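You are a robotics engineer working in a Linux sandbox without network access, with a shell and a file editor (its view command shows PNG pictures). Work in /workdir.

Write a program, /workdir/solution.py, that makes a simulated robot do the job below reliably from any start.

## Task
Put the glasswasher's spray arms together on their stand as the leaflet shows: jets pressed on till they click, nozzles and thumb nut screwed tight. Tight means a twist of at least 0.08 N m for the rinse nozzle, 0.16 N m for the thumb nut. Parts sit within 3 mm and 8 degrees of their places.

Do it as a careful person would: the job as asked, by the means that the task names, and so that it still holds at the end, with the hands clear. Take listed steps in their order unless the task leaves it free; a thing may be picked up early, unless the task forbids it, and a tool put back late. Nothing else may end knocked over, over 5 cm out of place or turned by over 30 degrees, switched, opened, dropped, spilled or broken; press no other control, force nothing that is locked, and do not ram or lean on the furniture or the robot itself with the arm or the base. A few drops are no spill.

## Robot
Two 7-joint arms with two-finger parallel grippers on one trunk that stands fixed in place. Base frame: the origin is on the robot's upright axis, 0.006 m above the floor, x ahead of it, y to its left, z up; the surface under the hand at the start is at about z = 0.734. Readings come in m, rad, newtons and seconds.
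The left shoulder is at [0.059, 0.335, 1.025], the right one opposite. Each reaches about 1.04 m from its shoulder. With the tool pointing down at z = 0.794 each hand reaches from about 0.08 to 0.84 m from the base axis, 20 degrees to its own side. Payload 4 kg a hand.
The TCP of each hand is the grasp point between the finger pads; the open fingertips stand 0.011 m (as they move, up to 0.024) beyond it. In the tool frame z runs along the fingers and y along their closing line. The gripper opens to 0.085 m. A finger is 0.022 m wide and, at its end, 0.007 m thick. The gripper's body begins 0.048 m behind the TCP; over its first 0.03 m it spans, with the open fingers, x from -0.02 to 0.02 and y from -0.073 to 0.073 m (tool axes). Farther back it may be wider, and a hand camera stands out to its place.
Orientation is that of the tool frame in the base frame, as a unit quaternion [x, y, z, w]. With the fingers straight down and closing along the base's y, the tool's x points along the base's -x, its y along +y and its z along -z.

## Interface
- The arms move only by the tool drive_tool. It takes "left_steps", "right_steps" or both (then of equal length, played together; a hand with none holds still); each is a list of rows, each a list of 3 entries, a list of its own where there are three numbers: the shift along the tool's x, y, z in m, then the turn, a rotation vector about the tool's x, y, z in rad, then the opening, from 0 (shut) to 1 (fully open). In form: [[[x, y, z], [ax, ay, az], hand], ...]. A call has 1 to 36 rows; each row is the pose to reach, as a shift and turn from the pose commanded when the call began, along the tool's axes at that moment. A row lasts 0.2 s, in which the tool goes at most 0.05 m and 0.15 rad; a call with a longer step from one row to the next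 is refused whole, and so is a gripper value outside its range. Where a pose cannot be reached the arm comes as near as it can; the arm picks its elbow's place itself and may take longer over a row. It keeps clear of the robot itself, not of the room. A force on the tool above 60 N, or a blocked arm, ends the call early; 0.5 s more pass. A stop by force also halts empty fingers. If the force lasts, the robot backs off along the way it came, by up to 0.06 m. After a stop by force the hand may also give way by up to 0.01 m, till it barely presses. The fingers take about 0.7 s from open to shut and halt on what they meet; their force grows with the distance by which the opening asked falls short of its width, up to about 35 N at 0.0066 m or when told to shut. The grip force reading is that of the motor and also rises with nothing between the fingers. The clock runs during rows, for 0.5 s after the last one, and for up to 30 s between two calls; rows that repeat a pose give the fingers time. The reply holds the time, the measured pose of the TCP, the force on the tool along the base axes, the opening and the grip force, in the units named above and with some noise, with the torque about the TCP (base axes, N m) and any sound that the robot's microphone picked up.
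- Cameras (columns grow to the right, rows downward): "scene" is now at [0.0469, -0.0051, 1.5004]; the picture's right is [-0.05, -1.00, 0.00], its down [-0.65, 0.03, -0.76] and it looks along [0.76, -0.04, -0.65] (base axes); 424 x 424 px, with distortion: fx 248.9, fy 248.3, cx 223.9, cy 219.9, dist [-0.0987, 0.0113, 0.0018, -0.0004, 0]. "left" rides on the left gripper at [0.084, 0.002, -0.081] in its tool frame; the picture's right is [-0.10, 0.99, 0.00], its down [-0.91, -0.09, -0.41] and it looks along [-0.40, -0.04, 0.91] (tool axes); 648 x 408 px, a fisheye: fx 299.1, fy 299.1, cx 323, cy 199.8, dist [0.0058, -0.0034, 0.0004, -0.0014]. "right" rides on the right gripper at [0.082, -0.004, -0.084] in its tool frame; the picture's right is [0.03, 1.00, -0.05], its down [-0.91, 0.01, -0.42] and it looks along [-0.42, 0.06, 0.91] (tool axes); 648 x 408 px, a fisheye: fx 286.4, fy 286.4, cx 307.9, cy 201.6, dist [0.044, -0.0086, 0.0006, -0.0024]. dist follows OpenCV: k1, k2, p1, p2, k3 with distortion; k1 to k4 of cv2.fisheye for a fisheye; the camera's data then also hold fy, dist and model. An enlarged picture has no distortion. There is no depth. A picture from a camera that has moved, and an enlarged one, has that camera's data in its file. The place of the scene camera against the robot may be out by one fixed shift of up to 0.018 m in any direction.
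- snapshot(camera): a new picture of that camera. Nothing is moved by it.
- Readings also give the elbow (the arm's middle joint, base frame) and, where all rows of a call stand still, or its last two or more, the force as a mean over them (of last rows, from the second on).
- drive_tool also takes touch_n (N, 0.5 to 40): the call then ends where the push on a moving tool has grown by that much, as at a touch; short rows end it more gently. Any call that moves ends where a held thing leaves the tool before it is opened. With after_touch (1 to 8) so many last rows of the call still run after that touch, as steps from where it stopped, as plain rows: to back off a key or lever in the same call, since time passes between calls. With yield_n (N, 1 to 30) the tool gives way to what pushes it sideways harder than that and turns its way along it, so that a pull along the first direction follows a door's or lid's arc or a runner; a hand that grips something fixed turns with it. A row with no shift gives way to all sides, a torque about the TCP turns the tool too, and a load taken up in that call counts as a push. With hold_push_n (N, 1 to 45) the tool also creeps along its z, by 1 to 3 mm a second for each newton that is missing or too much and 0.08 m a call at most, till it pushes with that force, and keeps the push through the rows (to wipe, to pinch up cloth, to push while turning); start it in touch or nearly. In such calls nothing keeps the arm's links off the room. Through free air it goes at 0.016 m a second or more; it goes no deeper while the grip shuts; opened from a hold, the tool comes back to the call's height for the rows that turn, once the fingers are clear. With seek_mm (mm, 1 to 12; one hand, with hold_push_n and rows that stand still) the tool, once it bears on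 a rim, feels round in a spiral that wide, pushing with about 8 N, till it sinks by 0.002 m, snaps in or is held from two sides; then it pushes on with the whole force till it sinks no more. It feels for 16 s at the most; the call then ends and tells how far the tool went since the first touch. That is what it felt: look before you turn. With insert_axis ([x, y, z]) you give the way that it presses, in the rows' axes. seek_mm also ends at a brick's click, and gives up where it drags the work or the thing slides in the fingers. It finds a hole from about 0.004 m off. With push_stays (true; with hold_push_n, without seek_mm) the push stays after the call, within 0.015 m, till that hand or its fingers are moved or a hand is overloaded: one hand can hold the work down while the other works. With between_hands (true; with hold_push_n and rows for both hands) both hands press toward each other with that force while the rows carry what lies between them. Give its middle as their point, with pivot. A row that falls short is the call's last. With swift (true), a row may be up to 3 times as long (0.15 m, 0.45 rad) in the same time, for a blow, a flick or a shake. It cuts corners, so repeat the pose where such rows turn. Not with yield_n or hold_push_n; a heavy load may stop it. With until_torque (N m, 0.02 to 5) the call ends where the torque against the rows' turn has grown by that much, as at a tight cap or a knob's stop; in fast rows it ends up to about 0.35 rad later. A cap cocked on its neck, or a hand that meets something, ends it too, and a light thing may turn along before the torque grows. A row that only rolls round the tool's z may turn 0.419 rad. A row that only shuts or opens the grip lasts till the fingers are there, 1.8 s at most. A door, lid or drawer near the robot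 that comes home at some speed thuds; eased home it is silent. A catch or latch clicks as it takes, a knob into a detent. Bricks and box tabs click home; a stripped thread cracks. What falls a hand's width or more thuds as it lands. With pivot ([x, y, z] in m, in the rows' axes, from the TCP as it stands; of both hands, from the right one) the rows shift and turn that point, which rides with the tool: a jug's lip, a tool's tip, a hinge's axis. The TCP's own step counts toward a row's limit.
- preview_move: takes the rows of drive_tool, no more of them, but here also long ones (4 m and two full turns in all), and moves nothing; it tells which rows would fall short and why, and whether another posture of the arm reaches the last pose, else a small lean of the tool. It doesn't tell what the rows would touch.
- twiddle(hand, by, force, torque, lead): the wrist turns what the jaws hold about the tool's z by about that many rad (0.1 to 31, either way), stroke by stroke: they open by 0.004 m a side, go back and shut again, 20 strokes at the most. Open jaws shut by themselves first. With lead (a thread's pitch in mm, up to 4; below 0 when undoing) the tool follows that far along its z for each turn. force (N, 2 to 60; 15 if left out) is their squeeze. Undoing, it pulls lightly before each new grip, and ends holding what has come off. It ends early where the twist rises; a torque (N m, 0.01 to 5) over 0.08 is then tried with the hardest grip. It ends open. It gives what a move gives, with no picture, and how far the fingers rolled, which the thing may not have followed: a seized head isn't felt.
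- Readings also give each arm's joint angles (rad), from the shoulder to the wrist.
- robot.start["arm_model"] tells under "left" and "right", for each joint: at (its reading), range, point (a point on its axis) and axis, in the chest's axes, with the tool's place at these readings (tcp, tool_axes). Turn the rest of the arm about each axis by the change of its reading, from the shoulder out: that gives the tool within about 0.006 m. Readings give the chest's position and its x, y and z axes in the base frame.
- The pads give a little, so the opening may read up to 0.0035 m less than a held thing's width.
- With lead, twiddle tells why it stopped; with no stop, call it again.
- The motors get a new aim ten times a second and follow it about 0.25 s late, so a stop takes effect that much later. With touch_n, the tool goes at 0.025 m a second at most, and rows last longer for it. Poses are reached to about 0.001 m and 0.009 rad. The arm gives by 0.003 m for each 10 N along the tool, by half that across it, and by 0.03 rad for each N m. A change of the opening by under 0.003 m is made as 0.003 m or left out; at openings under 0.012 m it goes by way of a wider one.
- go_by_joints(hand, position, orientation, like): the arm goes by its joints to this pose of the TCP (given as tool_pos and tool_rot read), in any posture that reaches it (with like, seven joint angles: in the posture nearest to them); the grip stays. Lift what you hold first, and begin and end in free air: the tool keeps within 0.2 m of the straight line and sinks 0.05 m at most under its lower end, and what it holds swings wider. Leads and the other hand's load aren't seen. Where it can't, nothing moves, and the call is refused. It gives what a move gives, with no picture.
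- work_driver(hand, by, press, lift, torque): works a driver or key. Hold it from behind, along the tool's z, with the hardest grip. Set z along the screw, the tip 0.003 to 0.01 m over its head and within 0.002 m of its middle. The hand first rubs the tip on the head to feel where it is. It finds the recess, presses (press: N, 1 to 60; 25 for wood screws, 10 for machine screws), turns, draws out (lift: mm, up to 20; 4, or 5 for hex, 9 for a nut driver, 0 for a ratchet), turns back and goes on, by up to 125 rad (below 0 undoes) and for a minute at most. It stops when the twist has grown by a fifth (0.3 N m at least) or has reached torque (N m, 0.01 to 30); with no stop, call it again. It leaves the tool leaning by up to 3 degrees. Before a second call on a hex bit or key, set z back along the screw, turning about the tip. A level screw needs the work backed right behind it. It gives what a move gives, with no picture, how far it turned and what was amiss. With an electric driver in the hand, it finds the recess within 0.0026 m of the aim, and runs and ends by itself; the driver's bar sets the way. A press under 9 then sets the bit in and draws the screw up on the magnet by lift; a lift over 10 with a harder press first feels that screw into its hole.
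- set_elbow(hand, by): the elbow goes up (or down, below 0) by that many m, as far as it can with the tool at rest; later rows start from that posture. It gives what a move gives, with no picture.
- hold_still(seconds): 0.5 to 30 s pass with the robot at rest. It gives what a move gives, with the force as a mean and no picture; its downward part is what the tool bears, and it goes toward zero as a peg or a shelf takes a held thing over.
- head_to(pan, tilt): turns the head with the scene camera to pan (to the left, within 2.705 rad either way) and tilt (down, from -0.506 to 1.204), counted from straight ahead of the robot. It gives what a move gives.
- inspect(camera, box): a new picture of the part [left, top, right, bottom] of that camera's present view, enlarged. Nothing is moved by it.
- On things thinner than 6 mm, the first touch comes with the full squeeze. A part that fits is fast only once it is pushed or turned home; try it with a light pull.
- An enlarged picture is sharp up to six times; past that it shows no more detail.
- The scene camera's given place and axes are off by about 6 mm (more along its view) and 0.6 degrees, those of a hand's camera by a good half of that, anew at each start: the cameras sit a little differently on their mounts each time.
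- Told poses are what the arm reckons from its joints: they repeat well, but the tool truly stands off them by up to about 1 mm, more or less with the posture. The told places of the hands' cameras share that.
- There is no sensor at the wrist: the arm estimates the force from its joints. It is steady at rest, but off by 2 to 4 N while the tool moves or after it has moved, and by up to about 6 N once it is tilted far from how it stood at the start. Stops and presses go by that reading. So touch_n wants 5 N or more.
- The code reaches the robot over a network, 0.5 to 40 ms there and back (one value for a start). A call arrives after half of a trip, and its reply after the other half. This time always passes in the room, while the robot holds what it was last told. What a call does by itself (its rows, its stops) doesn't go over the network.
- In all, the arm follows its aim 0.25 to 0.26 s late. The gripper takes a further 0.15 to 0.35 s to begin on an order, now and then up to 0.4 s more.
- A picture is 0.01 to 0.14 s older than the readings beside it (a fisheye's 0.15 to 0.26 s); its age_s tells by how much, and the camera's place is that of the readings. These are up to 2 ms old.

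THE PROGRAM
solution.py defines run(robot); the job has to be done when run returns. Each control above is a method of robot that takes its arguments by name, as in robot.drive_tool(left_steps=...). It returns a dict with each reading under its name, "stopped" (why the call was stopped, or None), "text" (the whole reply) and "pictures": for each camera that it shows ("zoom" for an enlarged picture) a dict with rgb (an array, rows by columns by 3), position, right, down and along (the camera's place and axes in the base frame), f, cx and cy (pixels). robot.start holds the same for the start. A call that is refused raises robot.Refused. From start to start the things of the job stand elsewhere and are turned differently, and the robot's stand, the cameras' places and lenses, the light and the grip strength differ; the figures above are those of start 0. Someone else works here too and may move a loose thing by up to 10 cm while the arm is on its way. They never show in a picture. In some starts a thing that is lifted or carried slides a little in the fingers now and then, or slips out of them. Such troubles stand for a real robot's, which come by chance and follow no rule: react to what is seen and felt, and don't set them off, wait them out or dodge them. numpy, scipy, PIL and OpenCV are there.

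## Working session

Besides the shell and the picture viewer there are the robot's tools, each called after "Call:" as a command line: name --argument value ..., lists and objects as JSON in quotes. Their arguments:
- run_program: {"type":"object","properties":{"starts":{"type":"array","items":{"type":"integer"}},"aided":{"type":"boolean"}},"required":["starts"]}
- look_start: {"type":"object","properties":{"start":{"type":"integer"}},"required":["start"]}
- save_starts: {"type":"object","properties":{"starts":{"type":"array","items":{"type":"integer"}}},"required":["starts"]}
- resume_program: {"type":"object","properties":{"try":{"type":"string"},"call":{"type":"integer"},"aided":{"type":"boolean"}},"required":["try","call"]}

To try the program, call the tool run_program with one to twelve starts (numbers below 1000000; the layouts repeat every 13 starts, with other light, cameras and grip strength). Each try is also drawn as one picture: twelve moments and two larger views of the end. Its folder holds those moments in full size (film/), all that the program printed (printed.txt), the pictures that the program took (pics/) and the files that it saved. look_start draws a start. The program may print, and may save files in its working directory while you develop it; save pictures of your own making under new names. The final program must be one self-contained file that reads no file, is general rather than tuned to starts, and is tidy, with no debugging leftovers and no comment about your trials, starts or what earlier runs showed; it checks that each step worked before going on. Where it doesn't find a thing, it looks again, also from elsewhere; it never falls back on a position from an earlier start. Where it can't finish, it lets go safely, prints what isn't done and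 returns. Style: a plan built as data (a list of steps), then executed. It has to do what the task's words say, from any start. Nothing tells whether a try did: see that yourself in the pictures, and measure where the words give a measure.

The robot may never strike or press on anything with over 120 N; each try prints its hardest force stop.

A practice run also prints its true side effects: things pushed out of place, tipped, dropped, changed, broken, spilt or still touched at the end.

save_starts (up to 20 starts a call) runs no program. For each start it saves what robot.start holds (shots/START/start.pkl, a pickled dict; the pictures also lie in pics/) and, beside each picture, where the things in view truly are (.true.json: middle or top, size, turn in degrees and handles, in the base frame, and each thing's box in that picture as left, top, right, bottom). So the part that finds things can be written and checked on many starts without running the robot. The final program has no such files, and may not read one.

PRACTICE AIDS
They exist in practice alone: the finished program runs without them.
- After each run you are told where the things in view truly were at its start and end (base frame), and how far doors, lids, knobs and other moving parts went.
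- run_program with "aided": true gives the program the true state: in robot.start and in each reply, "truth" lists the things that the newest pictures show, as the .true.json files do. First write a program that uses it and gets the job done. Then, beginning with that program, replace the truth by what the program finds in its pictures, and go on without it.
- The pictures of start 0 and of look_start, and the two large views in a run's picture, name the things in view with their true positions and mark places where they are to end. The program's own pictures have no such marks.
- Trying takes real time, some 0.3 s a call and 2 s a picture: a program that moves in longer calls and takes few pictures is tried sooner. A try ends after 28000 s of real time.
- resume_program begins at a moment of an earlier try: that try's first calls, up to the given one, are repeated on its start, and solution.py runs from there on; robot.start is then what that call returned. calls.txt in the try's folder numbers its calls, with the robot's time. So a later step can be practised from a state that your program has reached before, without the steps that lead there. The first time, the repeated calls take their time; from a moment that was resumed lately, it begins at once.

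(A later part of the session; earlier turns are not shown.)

```bash
cd /workdir && cat src/f_bench.py src/g_moves.py
```

```text
# ---------------------------------------------------------------- what is known of the bench

TABLE_GUESS, TRAY_FLOOR, TRAY_RIM = 0.74, 4 * MM, 15 * MM
TILE, FINE = 42 * MM, 1.5 * MM
NO_SHIFT = np.zeros((1, 3))
SEEN, STAND_SEEN, ARM_SEEN = 0.3, 0.33, 0.22


def tray_outlines(views, height, centre, half):
    """Corners of the green patches of a tray's size on a level plane, the most tray-like first."""
    step = 3 * MM
    points = np.r_[centre[:2], height] + grid(half, step)
    side = math.isqrt(len(points))
    green = np.zeros((side, side), np.float32)
    for view in views:
        green = np.maximum(green, sample(view.colour('green'), view.pixels(points).reshape(side, side, 2)))
    mask = cv2.morphologyEx(np.uint8(green > 0.5), cv2.MORPH_OPEN, np.ones((3, 3)))
    mask = cv2.morphologyEx(mask, cv2.MORPH_CLOSE, np.ones((15, 15)))
    outlines = []
    for contour in cv2.findContours(mask, cv2.RETR_EXTERNAL, cv2.CHAIN_APPROX_NONE)[0]:
        if 0.02 < cv2.contourArea(contour) * step ** 2 < 0.2:
            corners = cv2.boxPoints(cv2.minAreaRect(contour))[:, ::-1] * step + points[0, :2]
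            outlines.append(np.c_[corners, [height] * 4])
    return sorted(outlines, key=lambda outline: norm(outline.mean(axis=0)[:2] - centre[:2]))


class Bench:
    """The table, the trays, the stand and the parts, as far as they have been seen."""

    def __init__(self):
        self.table, self.size, self.measured = TABLE_GUESS, MM, False
        self.kit = make_kit(self.size)
        self.trays, self.loose, self.fitted = [], [], {}

    @property
    def stand(self):
        return self.fitted['stand']

    @property
    def things(self):
        return self.loose + list(self.fitted.values())

    @property
    def overhead(self):
        """A height of the TCP at which the hand passes over all the work."""
        return self.table + 0.22

    def floor(self, point):
        """The point of the table or of a tray under a point."""
        in_tray = any(inside(tray, point) > 0 for tray in self.trays)
        return np.r_[point[:2], self.table + TRAY_FLOOR * in_tray]

    def obstacles(self, *left_out):
        """Points on everything that a hand could meet."""
        points = [thing.points for thing in self.things if thing not in left_out]
        for tray in self.trays:
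            inner = tray + 5 * MM * unit(tray.mean(axis=0) - tray)
            for a, b in zip(inner, np.roll(inner, 1, axis=0)):
                points.append(np.linspace(a, b, 45) * [1, 1, 0] + (self.table + TRAY_RIM) * Z)
        return np.vstack(points + [np.empty((0, 3))])

    def assembly(self, *left_out):
        """The stand with what is on it, in the base frame."""
        return sum((thing.kind.shape.at(thing.pose) for thing in self.fitted.values() if thing not in left_out), Shape())

    def point(self, seat, height):
        """A point on the axis of a seat."""
        return self.fitted[seat.on].pose @ (np.array([seat.x, 0, height]) * self.size)

    def missing(self):
        names = [thing.kind.name for thing in self.things]
        return [kind for kind in self.kit.values() if kind.colour and names.count(kind.name) < kind.count]

    def candidates(self, views, core, shape, colour, centre, half, keep):
        """Fits of an upright thing anywhere in a square of the bench, best first."""
        poses = [Pose(self.floor(centre + shift)) for shift in grid(half, TILE)]
        slack = [2 * MM, 2 * MM, 0.5 * MM if self.measured else 6 * MM, 0, 0]
        found = search(views, core, poses, grid(TILE / 2, FINE), FINE, slack + [0], colour, keep, 10 * MM)
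        if shape is not core:
            yaws = np.arange(0, math.pi, 0.025)
            found = [search(views, shape, [upright(pose.p, yaw) for yaw in yaws], NO_SHIFT, 2 * FINE,
                            slack + [0.03], colour, 2)[0] for _, pose in found]
        return sorted(found, key=lambda entry: -entry[0])

    def resting(self, view, kind, point, tilt):
        """The best fit of a part that rests near a point, tipped by an angle, as (score, pose)."""
        rest, turnable = kind.rest(tilt), 0 < tilt < math.pi
        shape, shifts = kind.shape.at(rest), grid(12 * MM, MM)
        slack = [2 * MM, 2 * MM, MM, 0, 0, 0.15 * turnable]
        score, pose = best_of(search([view], shape, [upright(self.floor(point), yaw)], shifts, MM, slack, kind.colour, 1)[0]
                              for yaw in np.arange(0, 2 * math.pi, 0.35 if turnable else 7))
        return score, pose @ rest

    def take_stock(self, view, centre, half):
        """Looks for the missing parts in a picture."""
        view = view.behind(self.assembly())
        found = [(score, Thing(kind, pose)) for kind in self.missing()
                 for score, pose in self.candidates([view], kind.core, kind.shape, kind.colour, centre, half, kind.count + 3)]
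        for score, thing in sorted(found, key=lambda entry: -entry[0]):
            taken = any(other.kind.shape.distance(other.pose.inverse @ thing.middle[None]) < 5 * MM for other in self.things)
            if score > SEEN and not taken and thing.kind in self.missing():
                self.loose.append(thing)

    def check_loose(self, part, view):
        """Makes sure from close by that a loose part lies where it was seen."""
        kind = part.kind
        slack = [2 * MM, 2 * MM, 0.4 * MM, 0, 0, 0 if kind.round else 0.03]
        score, pose = search([view], kind.shape, [part.pose], grid(6 * MM, MM), MM, slack, kind.colour, 2)[0]
        if score < SEEN:
            self.loose.remove(part)
            raise Trouble(f'the {kind.name} is not where it was seen')
        part.pose = pose

    def check_held(self, part, view):
        """Finds how a part lies in the fingers."""
        kind, pose = part.kind, part.pose
        shifts = grid(6 * MM, MM)[:, [0, 2, 1]] @ pose.R.T
        poses = [pose.turned(pitch * pose.R[:, 1], part.middle) for pitch in (0, -0.12, 0.12)]
        yaw = 0 if kind.round else 0.05
        kept = fit([view], kind.shape, pose, [MM, 0.5 * MM, 0.3 * MM, 0.003, 0.01, yaw])
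        kept_score = match([view], kind.shape, kept)
        score, slid = search([view], kind.shape, poses, shifts, MM, [3 * MM, 0.5 * MM, 3 * MM, 0.01, 0.1, yaw])[0]
        if max(score, kept_score) < SEEN:
            raise Trouble(f'the {kind.name} cannot be made out in the fingers')
        part.pose = slid if score > kept_score + 0.04 else kept

    def stack(self):
        """The round things on the spindle, in the stand's frame."""
        return sum((thing.kind.core.at(Pose(thing.local.p)) for thing in self.fitted.values()
                    if thing.parent and thing.parent is self.stand), Shape())

    def find_stand(self, views, centre, half):
        """Looks for the stand in a square of the bench; tells whether it is there."""
        kind, stack = self.kit['stand'], self.stack()
        score, pose = self.candidates(views, kind.core + stack, kind.shape + stack, None, centre, half, 5)[0]
        if score > STAND_SEEN:
            stand = self.fitted.setdefault('stand', Thing(kind, pose))
            stand.pose = upright(pose.p, stand.pose.yaw + wrap(pose.yaw - stand.pose.yaw, math.pi))
        return score > STAND_SEEN

    def track(self, views):
        """Brings the poses of the stand and of the arms on it up to date."""
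        stand = self.stand
        shape = stand.kind.shape + self.stack()
        on_axis = [thing for thing in self.fitted.values() if thing is stand or (thing.parent is stand and thing.kind.round)]
        past_arms = [view.behind(self.assembly(*on_axis)) for view in views]
        poses = [upright(self.floor(stand.pose.p), stand.pose.yaw + yaw) for yaw in np.linspace(-0.2, 0.2, 11)]
        score, pose = search(past_arms, shape, poses, grid(8 * MM, 2 * MM), 2 * MM, [3 * MM, 3 * MM, 0.2 * MM, 0, 0, 0.03], keep=2)[0]
        if score > STAND_SEEN:
            stand.pose = pose
        elif not self.find_stand(views, stand.pose.p, 0.13):
            raise Trouble('the stand is not where it was seen')
        for arm in self.fitted.values():
            if arm.parent is stand and not arm.kind.round:
                self.track_arm(arm, views)

    def track_arm(self, arm, views):
        riders = [thing for thing in self.fitted.values() if thing.parent is arm]
        shape = sum((thing.kind.shape.at(thing.local) for thing in riders), arm.kind.shape)
        shape.skin = arm.kind.shape.skin
        views = [view.behind(self.assembly(arm, *riders)) for view in views]
        foot, middle = self.stand.pose @ (arm.seat.z * self.size * Z), arm.kind.height / 2 * Z
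        for swing in (0.15, math.pi / 2):
            poses = [upright(foot + middle, arm.pose.yaw + yaw) @ Pose(R=turn(tilt * Y)) @ Pose(-middle)
                     for yaw in np.arange(-swing, swing, 0.025) for tilt in (-0.06, 0, 0.06)]
            slack = [0.5 * MM, 0.5 * MM, 0.5 * MM, 0.02, 0.04, 0.03]
            score, pose = search(views, shape, poses, NO_SHIFT, 2 * FINE, slack, arm.kind.colour, 3)[0]
            if score > ARM_SEEN:
                arm.pose = pose
                return
        raise Trouble(f'the {arm.kind.name} cannot be made out on the stand')

    def sight(self, thing, point, views):
        """The place of a point of a fitted thing, from the edges next to it."""
        views = [view.behind(self.assembly(thing)) for view in views]
        local = thing.pose.inverse @ point
        return fit(views, thing.kind.shape.near(local, 28 * MM), thing.pose, [MM, MM, MM, 0, 0, 0], (0.7, 0.3)) @ local

    def heights_on(self, seat, views):
        """How far over its seat a part is seen on the seat's axis: a list, empty if it is not there."""
        kind, parent = self.kit[seat.kind], self.fitted[seat.on]
        riders = [thing for thing in self.fitted.values() if thing.rides_on(self.fitted.get(seat.name))]
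        views = [view.behind(self.assembly(*riders)) for view in views]
        home = Pose(self.point(seat, seat.z), parent.pose.R)
        poses = [home @ Pose(height * Z) for height in np.arange(0, (seat.tip - seat.z + 1) * self.size, 2 * MM)]
        score, pose = search(views, kind.core, poses, grid(MM, MM), MM, [0.4 * MM, 0.4 * MM, 2 * MM, 0.02, 0.02, 0], kind.colour, 3)[0]
        return [(home.inverse @ pose.p)[2]] if score > SEEN else []


# ---------------------------------------------------------------- moving about the bench

LEANS = (0.0, 0.15, 0.3, 0.42, 0.54, 0.66, 0.8, 0.92)
TWISTS = np.linspace(-1.75, 1.75, 15)
PLAY = 12 * MM
LONGEST_STROKE, ALONG_THE_ARM = 2.4, 0.95


class Mover:
    """Chooses poses for the hands and takes them there, clear of what is on the bench."""

    def __init__(self, robot):
        self.link, self.bench = Link(robot), Bench()
        self.arms = [Arm(self.link, side) for side in ('right', 'left')]
        self.ahead = float(robot.start['head pan, tilt'][0])

    def strain(self, arm, pose):
        """The cost of a pose by reach, wrist twist and how far the hand juts out of the work area."""
        stretch, twist = arm.stretch(pose), abs(arm.twist(pose))
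        if not 0.3 < stretch < REACH or twist > 2.0:
            return math.inf
        shoulders = [other.shoulder + 0.12 * spokes(4) for other in self.arms]
        area = convex(np.vstack(self.bench.trays + shoulders))
        corners = pose @ [(x, y, z) for x, y, z in itertools.product((-0.05, 0.05), (-0.05, 0.05), (-0.1, -0.33))]
        jut = max(0.0, -min(inside(area, point) for point in [*corners, pose @ (arm.mount.p + 0.02 * X)]))
        return (max(0.0, stretch - 0.68) / 0.04) ** 2 + (twist / 1.3) ** 2 + (jut / 0.03) ** 2

    def crowding(self, arm, pose, body, obstacles):
        """The cost of a pose by how near the hand comes to things, there and on the way down to it."""
        points = pose.inverse @ obstacles[norm(obstacles - pose.p) < 0.28]
        if body.rise(points, pose.R[2], 1.5 * MM) > 0:
            return math.inf
        return (max(0.0, 9 * MM - body.distance(points)) / (4 * MM)) ** 2

    def cost(self, arm, pose, body, obstacles, headroom):
        cost = max(self.strain(arm, pose), self.strain(arm, pose + headroom * Z))
        return cost + self.crowding(arm, pose, body, obstacles) if math.isfinite(cost) else cost

    def clear_of(self, pose, body, obstacles, margin):
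        """The pose, raised as far as the hand needs to be clear of the obstacles."""
        points = pose.inverse @ obstacles[norm(obstacles - pose.p) < 0.35]
        return pose + body.rise(points, pose.R[2], margin) * Z

    def carry(self, arm, goal):
        """Goes up, across and down to a pose, no higher than what lies between calls for."""
        start, body, obstacles = arm.aim, arm.body(), self.bench.obstacles(arm.held)
        line = [start] + arm.line(start, goal, 15 * MM, 0.08)
        margin = 22 * MM if len(line) > 9 else 9 * MM
        heights = np.array([self.clear_of(pose, body, obstacles, margin).p[2] for pose in line])
        heights = np.minimum(np.maximum.accumulate(heights), np.maximum.accumulate(heights[::-1])[::-1])
        places = np.arange(len(line))
        heights = (heights - 15 * MM * (abs(places[:, None] - places) - 1).clip(min=0)).max(axis=1)
        poses = [start]
        for pose in [pose + (height - pose.p[2]) * Z for pose, height in zip(line, heights)] + [goal]:
            poses += arm.line(poses[-1], arm.within_reach(pose))
        arm.follow_tucked(poses[1:])

    def rise(self, arm):
        """Takes a hand straight up over all the work."""
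        if arm.pose.p[2] < self.bench.overhead - 5 * MM:
            arm.lift(self.bench.overhead - arm.pose.p[2], 25 * MM)

    def travel(self, arm, goal):
        """Takes a hand to a pose, with the other hand out of its way."""
        for other in self.arms:
            if other is not arm:
                self.park(other)
        arm.parked = False
        far = norm((goal.p - arm.pose.p)[:2]) > 0.2 or abs(arm.twist(goal) - arm.twist(arm.pose)) > 0.6
        if not arm.held and (far or not -0.3 < arm.elbow < 0.7):
            self.rise(arm)
            arm.jump(arm.within_reach(goal + max(0.0, self.bench.overhead - goal.p[2]) * Z))
        self.carry(arm, goal)

    def park(self, arm):
        if not arm.parked:
            self.rise(arm)
            point = arm.shoulder + 0.3 * heading(self.ahead)
            goal = Pose(np.r_[point[:2], self.bench.overhead + 0.08], tool_axes(self.ahead))
            if not arm.jump(goal):
                arm.glide(goal)
            arm.parked = True

    def nearest_arm(self, point):
        return min(self.arms, key=lambda arm: norm(arm.shoulder - point) - 0.05 * arm.calibrated - 0.03 * (not arm.parked))

    def overlook(self, arm, point, half, height=0.39, twist=0.0):
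        """A picture of a square of the bench from above."""
        point = self.bench.floor(point)
        options = []
        for lean, aside in itertools.product((0.25, 0.4, 0.55, 0.7), (0, -0.3, 0.3)):
            yaw = arm.bearing(point) + twist + aside
            axes = tool_axes(yaw, lean)
            eye = point + height * (math.cos(lean - 0.25) * Z - math.sin(lean - 0.25) * heading(yaw))
            pose = Pose(eye - axes @ arm.camera.p, axes)
            pose += max(0.0, self.bench.overhead - pose.p[2]) * Z
            options.append((self.strain(arm, pose) + 8 * lean, pose))
        if not cheapest(options):
            raise Trouble(f'the {arm.side} hand cannot get over {point.round(2)}')
        self.travel(arm, cheapest(options)[1])
        if not arm.held and arm.opening < FULL_GAP:
            arm.open(FULL_GAP)
        return arm.look(point + half * spokes(8))

    def viewpoint(self, arm, pose, point, earlier, slant=0.0):
        """A pose near the given one from which a point shows past the hand, and differently than before."""
        body, obstacles, assembly = arm.body(), self.bench.obstacles(arm.held), self.bench.assembly()
        marks = point + MM * Z + 9 * MM * np.vstack([spokes(8), NO_SHIFT])
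        marks = marks[~assembly.hides(marks, point + Z)]
        options = []
        for shift in grid(0.06, 0.02) * (1 + 2 * slant):
            candidate = self.clear_of(arm.within_reach(pose + shift + 24 * MM * Z) + -6 * MM * Z, body, obstacles, 12 * MM)
            camera = candidate @ arm.camera
            sight = unit(camera.p - point)
            hidden = (body.hides(candidate.inverse @ marks, arm.camera @ (25 * MM * Z)) | assembly.hides(marks, camera.p)).mean()
            cost = 20 * hidden + norm(candidate.p - pose.p) / 0.05 + 0.5 * self.strain(arm, candidate)
            cost += (max(0.0, math.acos(-sight @ camera.R[:, 2]) - 0.4) / 0.05) ** 2
            for view in earlier:
                cost += (max(0.0, 0.3 - norm(sight - unit(view.pose.p - point))) / 0.08) ** 2
            if slant or not earlier:
                cost += ((norm(sight[:2]) - slant) / (0.05 if slant else 0.15)) ** 2
            options.append((cost, candidate))
        if not cheapest(options):
            raise Trouble(f'the {arm.side} hand cannot get a view of {point.round(2)}')
        return cheapest(options)[1]

    def ways_to_look(self, arm, point):
        """The easy poses of a hand, reckoned from a point, in which its camera faces that point."""
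        ways = [tool_axes(arm.bearing(point) + twist, lean)
                for twist, lean in itertools.product((0, 0.5, -0.5, 1, -1, 1.4, -1.4), (0.4, 0.2, 0.55, 0, 0.8, -0.2))
                if lean * abs(math.sin(twist)) < 0.47]
        poses = [Pose(-axes @ (arm.camera @ (0.195 * Z)), axes) for axes in ways]
        return [pose for pose in poses if self.strain(arm, pose + point) < 2.5]

    def calibrate(self, arm, name, top):
        """Looks at the top of one part from many sides to learn how the hand's camera truly sits.

        The first time, this also gives the size of the kit and the height of the table.
        """
        bench = self.bench
        kind = bench.kit[name]
        guess = np.r_[np.zeros(6), top, 1.0]
        doubt = np.r_[[3 * MM] * 3, [0.005] * 3, 0.01, 0.01, (MM, 0.003) if bench.measured else (0.015, 0.06)]
        state, sightings = guess, []

        def misses(values):
            error, found = Pose(values[:3], turn(values[3:6])), [(values - guess) / doubt]
            for camera, seen in sightings:
                miss = (camera @ error).inverse @ values[6:9] - seen * values[9]
                found.append((miss - 0.6 * unit(seen) * (miss @ unit(seen))) / (0.2 * MM))
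            return np.concatenate(found)

        ways = self.ways_to_look(arm, top)
        chosen = [ways[0] @ Pose(back * arm.camera.R[:, 2]) for back in (-0.1, 0.02)]
        for _ in range(6):
            chosen.append(max(ways, key=lambda way: min(np.linalg.norm(way.R - other.R) for other in chosen)))
        for way in chosen[:2] + sorted(chosen[2:], key=lambda way: arm.twist(way + top)):
            top = state[6:9]
            pose = arm.within_reach(way + top)
            if not arm.jump(pose + 50 * MM * Z):
                continue
            arm.glide(pose)
            view = arm.look(top + (kind.radius + 14 * MM) * spokes(8))
            shape = kind.core.at(Pose(-kind.height * state[9] * Z), state[9])
            poses = [Pose(top + share * (view.pose.p - top)) for share in np.linspace(-0.12, 0.12, 11)]
            score, found = search([view], shape, poses, grid(14 * MM, MM), MM, [5 * MM] * 3 + [0] * 3)[0]
            if score < 0.45:
                raise Trouble(f'the {name} is not where it was seen')
            sightings.append((view.pose @ arm.mount_error.inverse, view.pose.inverse @ found.p / state[9]))
            state = least_squares(misses, state, x_scale=doubt, loss='soft_l1').x
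            arm.mount_error = Pose(state[:3], turn(state[3:6]))
        if len(sightings) < 3 or np.percentile(abs(misses(state)), 85) > 4:
            raise Trouble(f'the views of the {arm.side} camera do not agree')
        arm.calibrated = True
        if not bench.measured:
            bench.table += state[8] - kind.height * state[9] - bench.floor(state[6:9])[2]
            bench.size, bench.measured = bench.size * state[9], True
            bench.kit = make_kit(bench.size)

    def holds(self, kind, lean):
        """The ways to hold an upright part with a leaning hand, as (cost, hold)."""
        grips = [(0, 0, 0, 3 * MM, 2 * kind.radius)]
        if not kind.round:
            places, width, _ = BAR_GRIPS[kind.name]
            grips += [(25 * abs(skew), 0, skew, 3 * MM, 2 * kind.radius) for skew in (-0.1, 0.1, -0.2, 0.2)]
            grips += [(3, side * places[0] * self.bench.size, 0, 3 * MM, width * self.bench.size) for side in (-1, 1)]
        if kind.height > 21.5 * MM:
            grips.append((2 + 20 * lean ** 2, 0, 0, TRAY_RIM - TRAY_FLOOR + 2 * MM, 2 * kind.radius))
        return [(cost, Hold(upright(x * X, skew) @ grip_pose(width, lean, lowest), width))
                for cost, x, skew, lowest, width in grips]

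    def choose_grasp(self, part, goals, headroom, best_lean):
        """The hand and grip for taking a part to one of the goals, given as (cost, pose).

        Returns the arm, the part's pose, the hold on it, and the goal.
        """
        obstacles, options = self.bench.obstacles(part), []
        for arm, lean in itertools.product(self.arms, LEANS):
            yaws = arm.bearing(part.pose.p) + TWISTS if part.kind.round else part.pose.yaw + np.array([0, math.pi])
            starts = [upright(part.pose.p, yaw) for yaw in yaws]
            effort = ((lean - best_lean) / 0.3) ** 2 + 30 * (not arm.calibrated) + 10 * norm(part.pose.p - arm.shoulder)
            for awkward, hold in self.holds(part.kind, lean):
                body = arm.body(hold.width + PLAY)
                start = cheapest((self.cost(arm, pose @ hold.pose, body, obstacles, 50 * MM), pose) for pose in starts)
                end = start and cheapest((cost + self.cost(arm, pose @ hold.pose, body, obstacles, headroom), pose)
                                         for cost, pose in goals)
                if end:
                    options.append((effort + awkward + start[0] + end[0], arm, start[1], hold, end[1]))
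        for _, arm, start, hold, end in sorted(options, key=lambda option: option[0]):
            if arm.posture(start @ hold.pose) is not None and arm.posture(end @ hold.pose) is not None:
                return arm, start, hold, end
        raise Trouble(f'no hand can take the {part.kind.name} to its place')

    def choose_stance(self, part, hold_at, gap, turns):
        """The hand and grip for working on a fitted part that needs so many turns.

        Returns the arm, its pose reckoned from the part's top, and how far it can swing clockwise from there.
        """
        obstacles, home, options = self.bench.obstacles(part), self.bench.point(part.seat, part.seat.z), []
        for arm, lean in itertools.product(self.arms, LEANS):
            body, yaws = arm.body(gap), arm.bearing(home) + np.linspace(-1.5, 1.5, 31)
            costs = np.array([self.cost(arm, upright(home, yaw) @ hold_at(lean), body, obstacles, 35 * MM)
                              for yaw in yaws])
            if turns and part.seat.x:
                costs[abs(wrap(yaws - part.parent.pose.yaw, math.pi)) > ALONG_THE_ARM] = math.inf
            effort = 3 * lean + 0.3 * arm.parked + 30 * (not arm.calibrated)
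            for last, first in itertools.combinations(range(len(yaws)), 2):
                swing = min(yaws[first] - yaws[last], LONGEST_STROKE)
                options.append((effort + costs[last:first + 1].mean() + 3 * turns / swing, arm, lean, yaws[first], swing))
        if not cheapest(options):
            raise Trouble(f'no hand can get at the {part.kind.name}')
        _, arm, lean, yaw, swing = cheapest(options)
        return arm, upright(-part.kind.height * Z, yaw) @ hold_at(lean), swing

    def close_in(self, arm, pose):
        """Lowers the open fingers round something."""
        height = arm.aim.p[2] - pose.p[2]
        arm.follow(arm.line(arm.aim, pose + height * Z) + [pose + (height - 4 * MM) * Z])
        if arm.feel(pose, 8, 3 * MM) and norm(arm.pose.p - pose.p) > 2 * MM:
            raise Trouble('the fingers met something on their way down')

    def pick(self, arm, part, hold):
        """Takes up a loose part."""
        kind = part.kind
        self.travel(arm, part.pose @ hold.pose + (kind.height + 14 * MM) * Z)
        arm.open(max(hold.width, 2 * kind.radius) + PLAY)
        self.bench.check_loose(part, arm.look(part.middle + (kind.radius * (1 if kind.round else 2) + 14 * MM) * spokes(8)))
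        arm.open(hold.width + PLAY)
        self.close_in(arm, part.pose @ hold.pose)
        part.came_from = part.pose
        arm.shut_on(hold.width)
        part.attach(arm)
        part.local += -(part.local @ hold.pose.p)[1] * Y
        arm.held, arm.held_width = part, hold.width
        arm.lift(20 * MM, 7 * MM)

    def let_go(self, arm, parent=None, pose=None):
        part, arm.held = arm.held, None
        part.attach(parent, pose)
        arm.open(arm.held_width + PLAY)

    def set_down(self, arm, pose):
        """Puts the held part down on the bench at about a pose."""
        part = arm.held
        tool = pose @ part.local.inverse
        self.travel(arm, tool + 25 * MM * Z)
        arm.feel(tool + -MM * Z, 6)
        self.let_go(arm)
        arm.lift(45 * MM, 10 * MM)

    def shove(self, thing, grips, width, shift, angle):
        """Grips a thing of the assembly, slides it by a shift and swings it by an angle round the spindle.

        grips: frames on the thing, on the line between the fingers at the height of their lowest corner.
        """
        bench = self.bench

        def moved(pose, share):
            return pose.turned(share * angle * Z, bench.stand.pose.p) + share * shift

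        moving = [other for other in bench.things if other.rides_on(bench.stand if norm(shift) else thing)]
        everything, resting = bench.obstacles(), bench.obstacles(*moving)
        options = []
        for arm in (arm for arm in self.arms if arm.calibrated):
            body = arm.body(width + PLAY)
            for grip, lean in itertools.product(grips, LEANS):
                hold = grip @ grip_pose(width, lean, 0)
                pose = thing.pose @ hold
                cost = self.cost(arm, pose, body, everything, 60 * MM) + (lean / 0.5) ** 2 + 0.5 * arm.parked
                for share in (0.33, 0.67, 1):
                    cost += self.cost(arm, moved(pose, share), body, resting, 60 * MM) / 3 if math.isfinite(cost) else 0
                options.append((cost, arm, hold, grip))
        if not cheapest(options):
            raise Trouble(f'no hand can get hold of the {thing.kind.name}')
        _, arm, hold, grip = cheapest(options)
        arm.open(width + PLAY)
        over = self.clear_of(thing.pose @ hold + 45 * MM * Z, arm.body(0), everything, 15 * MM)
        self.travel(arm, arm.within_reach(over))
        expected = thing.pose @ grip.p
        bench.track([arm.look(bench.assembly().skin[:, 0])])
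        if norm(thing.pose @ grip.p - expected) > 8 * MM:
            raise Trouble(f'the {thing.kind.name} has moved')
        level = upright(thing.pose @ grip.p, (thing.pose @ grip).yaw) @ grip.inverse @ hold
        self.close_in(arm, level)
        arm.shut_on(width)
        start, count = arm.aim, 4 + int(norm(shift) / (4 * MM) + abs(angle) / 0.05)
        arm.drive([moved(start, i / count) for i in range(1, count + 1)])
        arm.drive([arm.aim.toward(arm.pose, 0.8)])
        carried = bench.stand if norm(shift) else thing
        carried.pose = moved(carried.pose, 1)
        arm.open(width + PLAY)
        arm.lift(over.p[2] - level.p[2], 10 * MM)
        return arm
```

```bash
cd /workdir && cat src/h_job.py src/i_plan.py
```

```text
# ---------------------------------------------------------------- the steps of the job

ARM_SAG, EASY_REACH, HARDEST_PUSH, ROUGHLY = 0.062, 0.82, 36, 0.1


class Job(Mover):
    """The things that the plan's steps do. Each checks its result and may be called again."""

    def find_trays(self):
        """Finds the trays roughly with the head's camera, before and after the arms draw back."""
        pictures = [self.link.call('snapshot', camera='scene')['pictures']['scene']]
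        for arm in self.arms:
            self.park(arm)
        pan, tilt = self.link.robot.start['head pan, tilt']
        for aside in (0, -0.4, 0.4):
            if aside:
                self.link.call('head_to', pan=float(pan + aside), tilt=float(tilt))
                self.link.call('hold_still', seconds=0.5)
            pictures.append(self.link.call('snapshot', camera='scene')['pictures']['scene'])
            views = [View(picture, camera_pose(picture)) for picture in pictures]
            outlines = tray_outlines(views, self.bench.table, 0.4 * heading(self.ahead), 0.75)
            self.bench.trays = [outline for outline in outlines if norm(outline.mean(axis=0)[:2]) < 1.0][:2]
            if len(self.bench.trays) == 2:
                return
        raise Trouble('two trays are not to be seen')

    def outline_tray(self, arm, index):
        """Measures a tray from the hand that is over it."""
        bench = self.bench
        middle = bench.trays[index].mean(axis=0)
        outlines = tray_outlines([arm.look()], bench.table + TRAY_RIM, middle, 0.3)
        if not outlines or norm(outlines[0].mean(axis=0) - middle) > 0.15:
            raise Trouble('a tray is not where it was seen')
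        bench.trays[index] = outlines[0]

    def calibrate_cameras(self):
        bench = self.bench
        for index in range(len(bench.trays)):
            arm = self.nearest_arm(bench.trays[index].mean(axis=0))
            if arm.calibrated:
                continue
            view = self.overlook(arm, bench.trays[index].mean(axis=0), 0.19)
            self.outline_tray(arm, index)
            middle, between = bench.trays[index].mean(axis=0), np.mean(bench.trays, axis=(0, 1))
            options = []
            for scale, name in itertools.product([1] if bench.measured else [0.92, 1, 1.08], ('bush', 'wash arm', 'sleeve', 'jet')):
                kind = make_kit(bench.size * scale)[name]
                for score, pose in bench.candidates([view], kind.core, kind.core, kind.colour, middle, 0.15, 2):
                    top = pose @ (kind.height * Z)
                    sights = [way.R @ arm.camera.R[:, 2] for way in self.ways_to_look(arm, top)]
                    if score > 0.4 and sights:
                        worth = 4 * norm(np.std(sights, axis=0)) + 40 * min(kind.radius / scale, 16 * MM) + score
                        options.append((norm(top - between) - worth, name, top))
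            if not options:
                raise Trouble('no part is to be seen on a tray')
            self.calibrate(arm, *cheapest(options)[1:])

    def find_parts(self):
        """Looks over the trays, and then round them, till every part is found."""
        bench = self.bench
        for index in sorted(range(len(bench.trays)), key=lambda i: self.nearest_arm(bench.trays[i].mean(axis=0)).parked):
            if bench.missing():
                middle = bench.trays[index].mean(axis=0)
                arm = self.nearest_arm(middle)
                view = self.overlook(arm, middle, 0.2)
                self.outline_tray(arm, index)
                bench.take_stock(view, middle, 0.2)
        if bench.missing():
            raise Trouble('not found: ' + ', '.join(kind.name for kind in bench.missing()))

    def find_stand(self):
        between = np.mean(self.bench.trays, axis=(0, 1))
        for shift, twist in ((0, 0), (-0.08, 0.5), (0.08, -0.5)):
            point = between + shift * heading(self.ahead)
            view = self.overlook(self.nearest_arm(point), point, 0.19, twist=twist)
            if self.bench.find_stand([view], point, 0.15):
                return
        raise Trouble('the stand is not to be seen')

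    def review(self, arm=None):
        """Looks at the whole assembly from above."""
        point = self.bench.stand.pose.p
        view = self.overlook(arm or self.nearest_arm(point), point, 0.17, 0.35)
        self.bench.track([view])
        return view

    def shortfall(self, pose):
        """How far the farthest peg or stud would be out of easy reach, with the stand at a pose."""
        seats = pose @ (np.vstack([np.outer(PEGS, X), np.outer(STUDS, Y)]) * self.bench.size)
        distances = [norm((seats - arm.shoulder)[:, :2]) for arm in self.arms if arm.calibrated]
        return float(np.min(distances, axis=0).max()) - EASY_REACH

    def elbow_room(self, pose):
        """How far the stand's plate would be from the trays, and the wash arm from the loose parts."""
        bench = self.bench
        plate = pose @ (np.array([(x, y, 0) for x in (-75, 0, 75) for y in (-60, 0, 60)]) * bench.size)
        blade = pose @ np.outer(np.linspace(-130, 130, 14), bench.size * X)
        parts = np.vstack([part.points for part in bench.loose if part.kind.round] + [np.full((1, 3), 9.0)])[::3]
        return (-max(inside(tray, corner) for tray in bench.trays for corner in plate),
                norm((parts[:, None] - blade)[..., :2]).min())

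    def slide_stand(self, shift):
        bench = self.bench
        if 'wash arm' in bench.fitted:
            arm = self.shove_arm(bench.fitted['wash arm'], shift, 0)
        else:
            grips = [upright(50 * MM * Z, yaw) @ Pose(10 * MM * X) for yaw in np.arange(0, 2 * math.pi, 0.3)]
            arm = self.shove(bench.stand, grips, 2 * bench.stand.kind.radius, shift, 0)
        self.review(arm)

    def shove_arm(self, part, shift, angle):
        places, width, low = BAR_GRIPS[part.kind.name]
        size = self.bench.size
        grips = [upright(np.array([side * x, 0, low]) * size, yaw)
                 for x in (places if angle else places[:1]) for side in (-1, 1) for yaw in (0, math.pi)]
        return self.shove(part, grips, width * size, shift, angle)

    def keep_stand_near(self):
        """Slides the stand nearer if it has been moved out of reach."""
        bench = self.bench
        pose, table = bench.stand.pose, convex(np.vstack(bench.trays))
        if self.shortfall(pose) < 30 * MM:
            return
        least, options = min(8 * MM, self.elbow_room(pose)[0] - MM), []
        for shift in grid(0.12, 0.01):
            plate, blade = self.elbow_room(pose + shift)
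            if min(plate, self.elbow_room(pose + shift / 2)[0]) > least:
                lacks = np.array([2 * self.shortfall(pose + shift), 4 * (55 * MM - inside(table, pose.p + shift)),
                                  25 * MM - plate, 50 * MM - blade])
                options.append((norm(shift) + 2 * lacks.clip(min=0).sum(), shift))
        if norm(cheapest(options)[1]) > 15 * MM:
            self.slide_stand(cheapest(options)[1])

    def true_up(self, tolerance=0.05):
        """Swings the spray arms to the directions that the leaflet shows."""
        bench = self.bench
        for _ in range(7):
            arms = [part for part in bench.fitted.values() if part.seat and not part.kind.round]
            angles = [wrap(bench.stand.pose.yaw + part.seat.yaw - part.pose.yaw, math.pi) for part in arms]
            if max(map(abs, angles), default=0) < tolerance:
                return
            worst = int(np.argmax(np.abs(angles)))
            self.review(self.shove_arm(arms[worst], NO_SHIFT[0], np.clip(angles[worst], -0.8, 0.8)))
        raise Trouble('the spray arms do not stay as the leaflet shows')

    def fetch(self, seat):
        """Takes up a part for a seat. Returns the arm and the part's heading on the stand."""
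        bench = self.bench
        self.find_parts()
        self.keep_stand_near()
        kind, home = bench.kit[seat.kind], bench.point(seat, seat.z)
        on_spindle = seat.on == 'stand' and seat.z < 100
        goals = [(150 * drop + (0 if kind.round or step % 12 == 0 else 8 + abs(wrap(step, 12))),
                  upright(home + drop * Z, bench.stand.pose.yaw + seat.yaw + step * math.pi / 12))
                 for step in range(24) for drop in ((0, 20 * MM, 35 * MM) if on_spindle else (0,))]
        headroom = (seat.tip - seat.z) * bench.size + 20 * MM
        parts = sorted((part for part in bench.loose if part.kind.name == seat.kind), key=lambda part: norm(part.pose.p - home))
        for part in parts:
            try:
                arm, part.pose, hold, goal = self.choose_grasp(part, goals, headroom, 0.5 if seat.z < 50 and on_spindle else 0.15)
            except Trouble:
                continue
            self.pick(arm, part, hold)
            return arm, goal.yaw - bench.stand.pose.yaw
        raise Trouble(f'no hand can take a {seat.kind} to its place')

    def study(self, arm, where, pose_at):
        """Takes two pictures of a point of the assembly, from about where the hand is to work on it."""
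        bench, part, views = self.bench, arm.held, []
        for wide in (True, False):
            point = where()
            self.travel(arm, self.viewpoint(arm, pose_at(point), point, views))
            marks = bench.assembly().skin[:, 0] if wide else point + 30 * MM * spokes(8)
            if part:
                view = arm.look(np.vstack([marks, part.middle + (part.kind.radius + 12 * MM) * spokes(8)]))
                bench.check_held(part, view)
                views.append(view.behind(part.kind.shape.at(part.pose)))
            else:
                views.append(arm.look(marks))
            bench.track(views)
        return views

    def sag(self, seat, tip):
        """How the tip of a peg or stud will shift when its arm, which is loose on the spindle, is pressed down."""
        if not seat.x:
            return NO_SHIFT[0]
        arm, size = self.bench.fitted[seat.on], self.bench.size
        drop = max(0.0, tip[2] - arm.pose.p[2] - (seat.tip - ARM_SAG * abs(seat.x)) * size)
        return drop * ((seat.tip * size - arm.kind.height / 2) / (seat.x * size) * heading(arm.pose.yaw) - Z)

    def lower_on(self, arm, seat, yaw):
        """Lines the held part up over its seat and lowers it on, as far as the hand has room to."""
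        bench, part, parent = self.bench, arm.held, self.bench.fitted[seat.on]
        length = (seat.tip - seat.z) * bench.size

        def pose_at(point):
            return upright(point, bench.stand.pose.yaw + yaw) @ part.local.inverse

        for aside in (0, 0.7 * MM, -0.7 * MM):
            views = self.study(arm, lambda: bench.point(seat, seat.tip), pose_at)
            tip = bench.sight(parent, bench.point(seat, seat.tip), views)
            yielded = tip + self.sag(seat, tip) + aside * heading(arm.bearing(tip))
            mouth = pose_at(np.r_[yielded[:2], tip[2]])
            self.carry(arm, mouth + 12 * MM * Z)
            arm.glide(mouth + 6 * MM * Z)
            arm.glide(mouth + 3 * MM * Z)
            if parent is bench.stand:
                hand = finger_shape(arm.gap + PLAY) + arm.wrist
                end = self.clear_of(mouth + (MM - length) * Z, hand, bench.obstacles(part), 1.5 * MM)
            else:
                end = pose_at(yielded - (length + 8 * MM) * Z)
            try:
                arm.feel(end)
            except Trouble:
                if not arm.empty:
                    raise
            if arm.empty or yielded[2] - part.pose.p[2] > seat.engaged * bench.size:
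                return
            arm.lift(mouth.p[2] + 10 * MM - arm.pose.p[2], 4 * MM)
        raise Trouble(f'the {part.kind.name} does not go on')

    def leave(self, arm, seat):
        """Lets go of a part on its seat and sees that it sits there."""
        bench, part, parent = self.bench, arm.held, self.bench.fitted[seat.on]
        place = np.array([seat.x, 0, seat.z + seat.thread]) * bench.size
        self.let_go(arm, parent, parent.pose @ upright(place, part.pose.yaw - parent.pose.yaw))
        bench.loose.remove(part)
        bench.fitted[seat.name], part.seat = part, seat
        top = max(bench.point(seat, seat.tip)[2], part.pose.p[2] + part.kind.height)
        arm.lift(top + 34 * MM - arm.pose.p[2], 10 * MM)
        if self.check_seat(arm, seat, seat.thread * bench.size + 3 * MM) > seat.thread * bench.size + 3 * MM:
            raise Trouble(f'the {part.kind.name} has not gone down to its seat')

    def check_seat(self, arm, seat, limit):
        """How far a part stands over its seat, from as many views as it takes to see it under the limit."""
        bench, part = self.bench, self.bench.fitted[seat.name]
        views, heights = [], []
        arm.open(FULL_GAP)
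        for slant in (0.45, 0.5, 0.55):
            self.travel(arm, self.viewpoint(arm, arm.aim, part.pose @ (part.kind.height * Z), views, slant))
            views.append(arm.look(bench.assembly().skin[:, 0]))
            bench.track(views)
            heights += bench.heights_on(seat, views)
            if heights and heights[-1] < limit:
                break
        if not heights:
            del bench.fitted[seat.name]
            raise Trouble(f'the {part.kind.name} is not on its seat')
        return heights[-1]

    def put_on(self, seat):
        """Puts a part on the spindle, or loosely on its thread."""
        if seat.name not in self.bench.fitted:
            arm, yaw = self.fetch(seat)
            self.lower_on(arm, seat, yaw)
            self.leave(arm, seat)
        self.true_up(ROUGHLY)

    def press(self, arm, clicks):
        """Pushes down harder and harder till a click is heard, then eases off; tells whether it came."""
        start, unloaded = arm.pose, arm.reading('contact_force')[2]
        for depth in np.arange(3, 45, 3) * MM:
            push, sunk = arm.reading('contact_force')[2] - unloaded, start.p[2] - arm.pose.p[2]
            if self.link.clicks > clicks or push > HARDEST_PUSH or sunk > 12 * MM:
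                break
            arm.drive([start + (1.5 * MM - depth) * Z, start + -depth * Z])
        arm.drive(arm.line(arm.aim, start + -2 * MM * Z, 3 * MM))
        return self.link.clicks > clicks

    def click_on(self, seat):
        """Presses a jet on to its peg till it clicks: in the grip, or else with the shut fingertips."""
        bench = self.bench
        if seat.name not in bench.fitted:
            arm, yaw = self.fetch(seat)
            clicks = self.link.clicks
            self.lower_on(arm, seat, yaw)
            arm.held.fast = not arm.empty and self.press(arm, clicks)
            self.leave(arm, seat)
        jet = bench.fitted[seat.name]
        if not jet.fast:
            arm, hold, _ = self.choose_stance(jet, lambda lean: push_pose(lean, jet.kind.height + 4 * MM), 0, 0)
            top = self.stand_over(arm, jet, hold, 0)
            clicks = self.link.clicks
            arm.feel(hold + (top - 22 * MM * Z))
            jet.fast = self.press(arm, clicks)
            arm.lift(30 * MM, 5 * MM)
            self.check_seat(arm, seat, 3 * MM)
            if not jet.fast:
                raise Trouble('the jet does not click')
        self.true_up(ROUGHLY)

    def stand_over(self, arm, part, hold, gap):
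        """Takes a hand over a fitted part; returns the middle of the part's top."""
        top = part.kind.height * Z
        arm.open(FULL_GAP / 2)
        views = self.study(arm, lambda: part.pose @ top, lambda point: hold + point)
        seen = self.bench.sight(part, part.pose @ top, views)
        arm.open(gap)
        self.carry(arm, hold + (seen + top + 2 * MM * Z))
        return seen

    def stroke(self, arm, part, start, axis, swing, sink):
        """Turns a part clockwise in a light grip, which slips when it is home, and swings back open."""
        width, shares = 2 * part.kind.radius, np.linspace(0, 1, math.ceil(swing / 0.13) + 1)
        arm.opening = width - 4 * MM
        arm.follow([start.turned(-share * swing * Z, axis) + -share * sink * Z for share in shares])
        if arm.reading('gripper_force') < 6:
            raise Trouble(f'the {part.kind.name} is not between the fingers')
        arm.opening = width + 9 * MM
        arm.follow([arm.aim] + [start.turned(-share * swing * Z, axis) + -sink * Z for share in shares[-2::-1]])

    def try_twist(self, arm, part, axis, swing):
        """Turns a part a little in the hardest grip; returns the torque that it withstood.

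        On a spray arm, which turns freely, the torque also shows as a sideways force.
        """
        start, width = arm.aim, 2 * part.kind.radius
        to_middle = [start.turned(-angle * Z, axis) for angle in np.arange(0, swing / 2, 0.13)]
        arm.follow(to_middle)
        arm.shut_on(width)
        arm.drive([to_middle[-1].turned(-angle * Z, axis) for angle in (0.08, 0.16, 0.24)])
        wound = arm.load
        arm.open(width + 9 * MM)
        force, torque = wound - arm.load
        arm.follow(to_middle[::-1])
        if part.seat.x:
            torque = (torque + np.cross(force, axis - self.bench.stand.pose.p)) / 2
        return torque[2]

    def screw_tight(self, seat):
        """Turns a nozzle or the nut down its thread till it withstands well over the torque asked for."""
        self.put_on(seat)
        bench, part = self.bench, self.bench.fitted[seat.name]
        if part.fast:
            return
        home, gap = np.array([seat.x, 0, seat.z]) * bench.size, 2 * part.kind.radius + PLAY
        travel, lead = max(0.0, part.local.p[2] - home[2]), seat.pitch * bench.size
        arm, hold, swing = self.choose_stance(part, lambda lean: grip_pose(gap - PLAY, lean, 4 * MM), gap, travel / lead + 1)
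        top = self.stand_over(arm, part, hold, gap)
        self.close_in(arm, hold + top)
        sink, tight = lead * swing / (2 * math.pi), False
        for sunk in np.arange(0, travel + 2.5 * lead, sink):
            self.stroke(arm, part, hold + (top - min(sunk, travel) * Z), top, swing, np.clip(travel - sunk, 0, sink))
            if sunk + sink > travel + 0.2 * lead and self.try_twist(arm, part, top, swing) > 1.7 * seat.torque:
                tight = True
                break
        arm.lift(travel + part.kind.height + 12 * MM, 8 * MM)
        part.local = upright(home)
        height = self.check_seat(arm, seat, 2 * MM)
        part.fast = tight and height < 3 * MM
        if not part.fast:
            part.local += height * Z
            raise Trouble(f'the {part.kind.name} is not screwed home')
        self.true_up(ROUGHLY)

    def withdraw(self):
        for arm in self.arms:
            self.park(arm)

    def recover(self):
        """Frees the hands after a trouble; whatever may have shifted is looked at anew."""
        bench = self.bench
        for arm in self.arms:
            if not arm.empty:
                self.set_down(arm, arm.held.came_from)
            arm.held = None
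            arm.open(max(arm.opening, arm.gap + PLAY / 2))
            self.rise(arm)
        bench.loose = []
        if bench.fitted:
            self.review()


# ---------------------------------------------------------------- the plan

Seat = namedtuple('Seat', 'name kind on x z tip engaged yaw thread pitch torque', defaults=(0.0,) * 4)
Step = namedtuple('Step', 'words action arguments', defaults=((),))

LOWER_BUSH = Seat('lower bush', 'bush', 'stand', 0, 20, SPINDLE_TIP, 40)
WASH_ARM = Seat('wash arm', 'wash arm', 'stand', 0, 34, SPINDLE_TIP, 40)
JETS = [Seat(f'jet {i + 1}', 'jet', 'wash arm', x, PEG_FOOT, PEG_TIP, 3.5) for i, x in enumerate(PEGS)]
SLEEVE = Seat('sleeve', 'sleeve', 'stand', 0, 58, SPINDLE_TIP, 40)
RINSE_ARM = Seat('rinse arm', 'rinse arm', 'stand', 0, 88, SPINDLE_TIP, 25, math.pi / 2)
NOZZLES = [Seat(f'nozzle {i + 1}', 'nozzle', 'rinse arm', x, STUD_FOOT, STUD_TIP, 2.5, thread=3, pitch=1.0, torque=0.08)
           for i, x in enumerate(STUDS)]
UPPER_BUSH = Seat('upper bush', 'bush', 'stand', 0, 108, SPINDLE_TIP, 20)
NUT = Seat('thumb nut', 'nut', 'stand', 0, 124, SPINDLE_TIP, 2, thread=8, pitch=1.25, torque=0.16)

PLAN = [
    Step('find the trays', Job.find_trays),
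    Step('calibrate the hand cameras', Job.calibrate_cameras),
    Step('find the parts', Job.find_parts),
    Step('find the stand', Job.find_stand),
    *[Step(f'put on the {seat.name}', Job.put_on, (seat,)) for seat in (LOWER_BUSH, WASH_ARM)],
    *[Step(f'click on {seat.name}', Job.click_on, (seat,)) for seat in JETS],
    *[Step(f'put on the {seat.name}', Job.put_on, (seat,)) for seat in (SLEEVE, RINSE_ARM)],
    *[Step(f'put on {seat.name}', Job.put_on, (seat,)) for seat in NOZZLES],
    *[Step(f'screw {seat.name} tight', Job.screw_tight, (seat,)) for seat in NOZZLES],
    *[Step(f'put on the {seat.name}', Job.put_on, (seat,)) for seat in (UPPER_BUSH, NUT)],
    Step('screw the thumb nut tight', Job.screw_tight, (NUT,)),
    Step('set the arms as the leaflet shows', Job.true_up),
]
ATTEMPTS = 5


def carry_out(job, step):
    """Does one step, with a fresh start after each trouble; tells whether it got done."""
    for _ in range(ATTEMPTS):
        try:
            step.action(job, *step.arguments)
            return True
        except Trouble as trouble:
            print(f'{step.words}: {trouble}')
            job.recover()
    return False


def run(robot):
    job = Job(robot)
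    left = list(itertools.dropwhile(lambda step: carry_out(job, step), PLAN))
    job.withdraw()
    print('Not done: ' + '; '.join(step.words for step in left) if left else 'The spray arms are assembled.')
```

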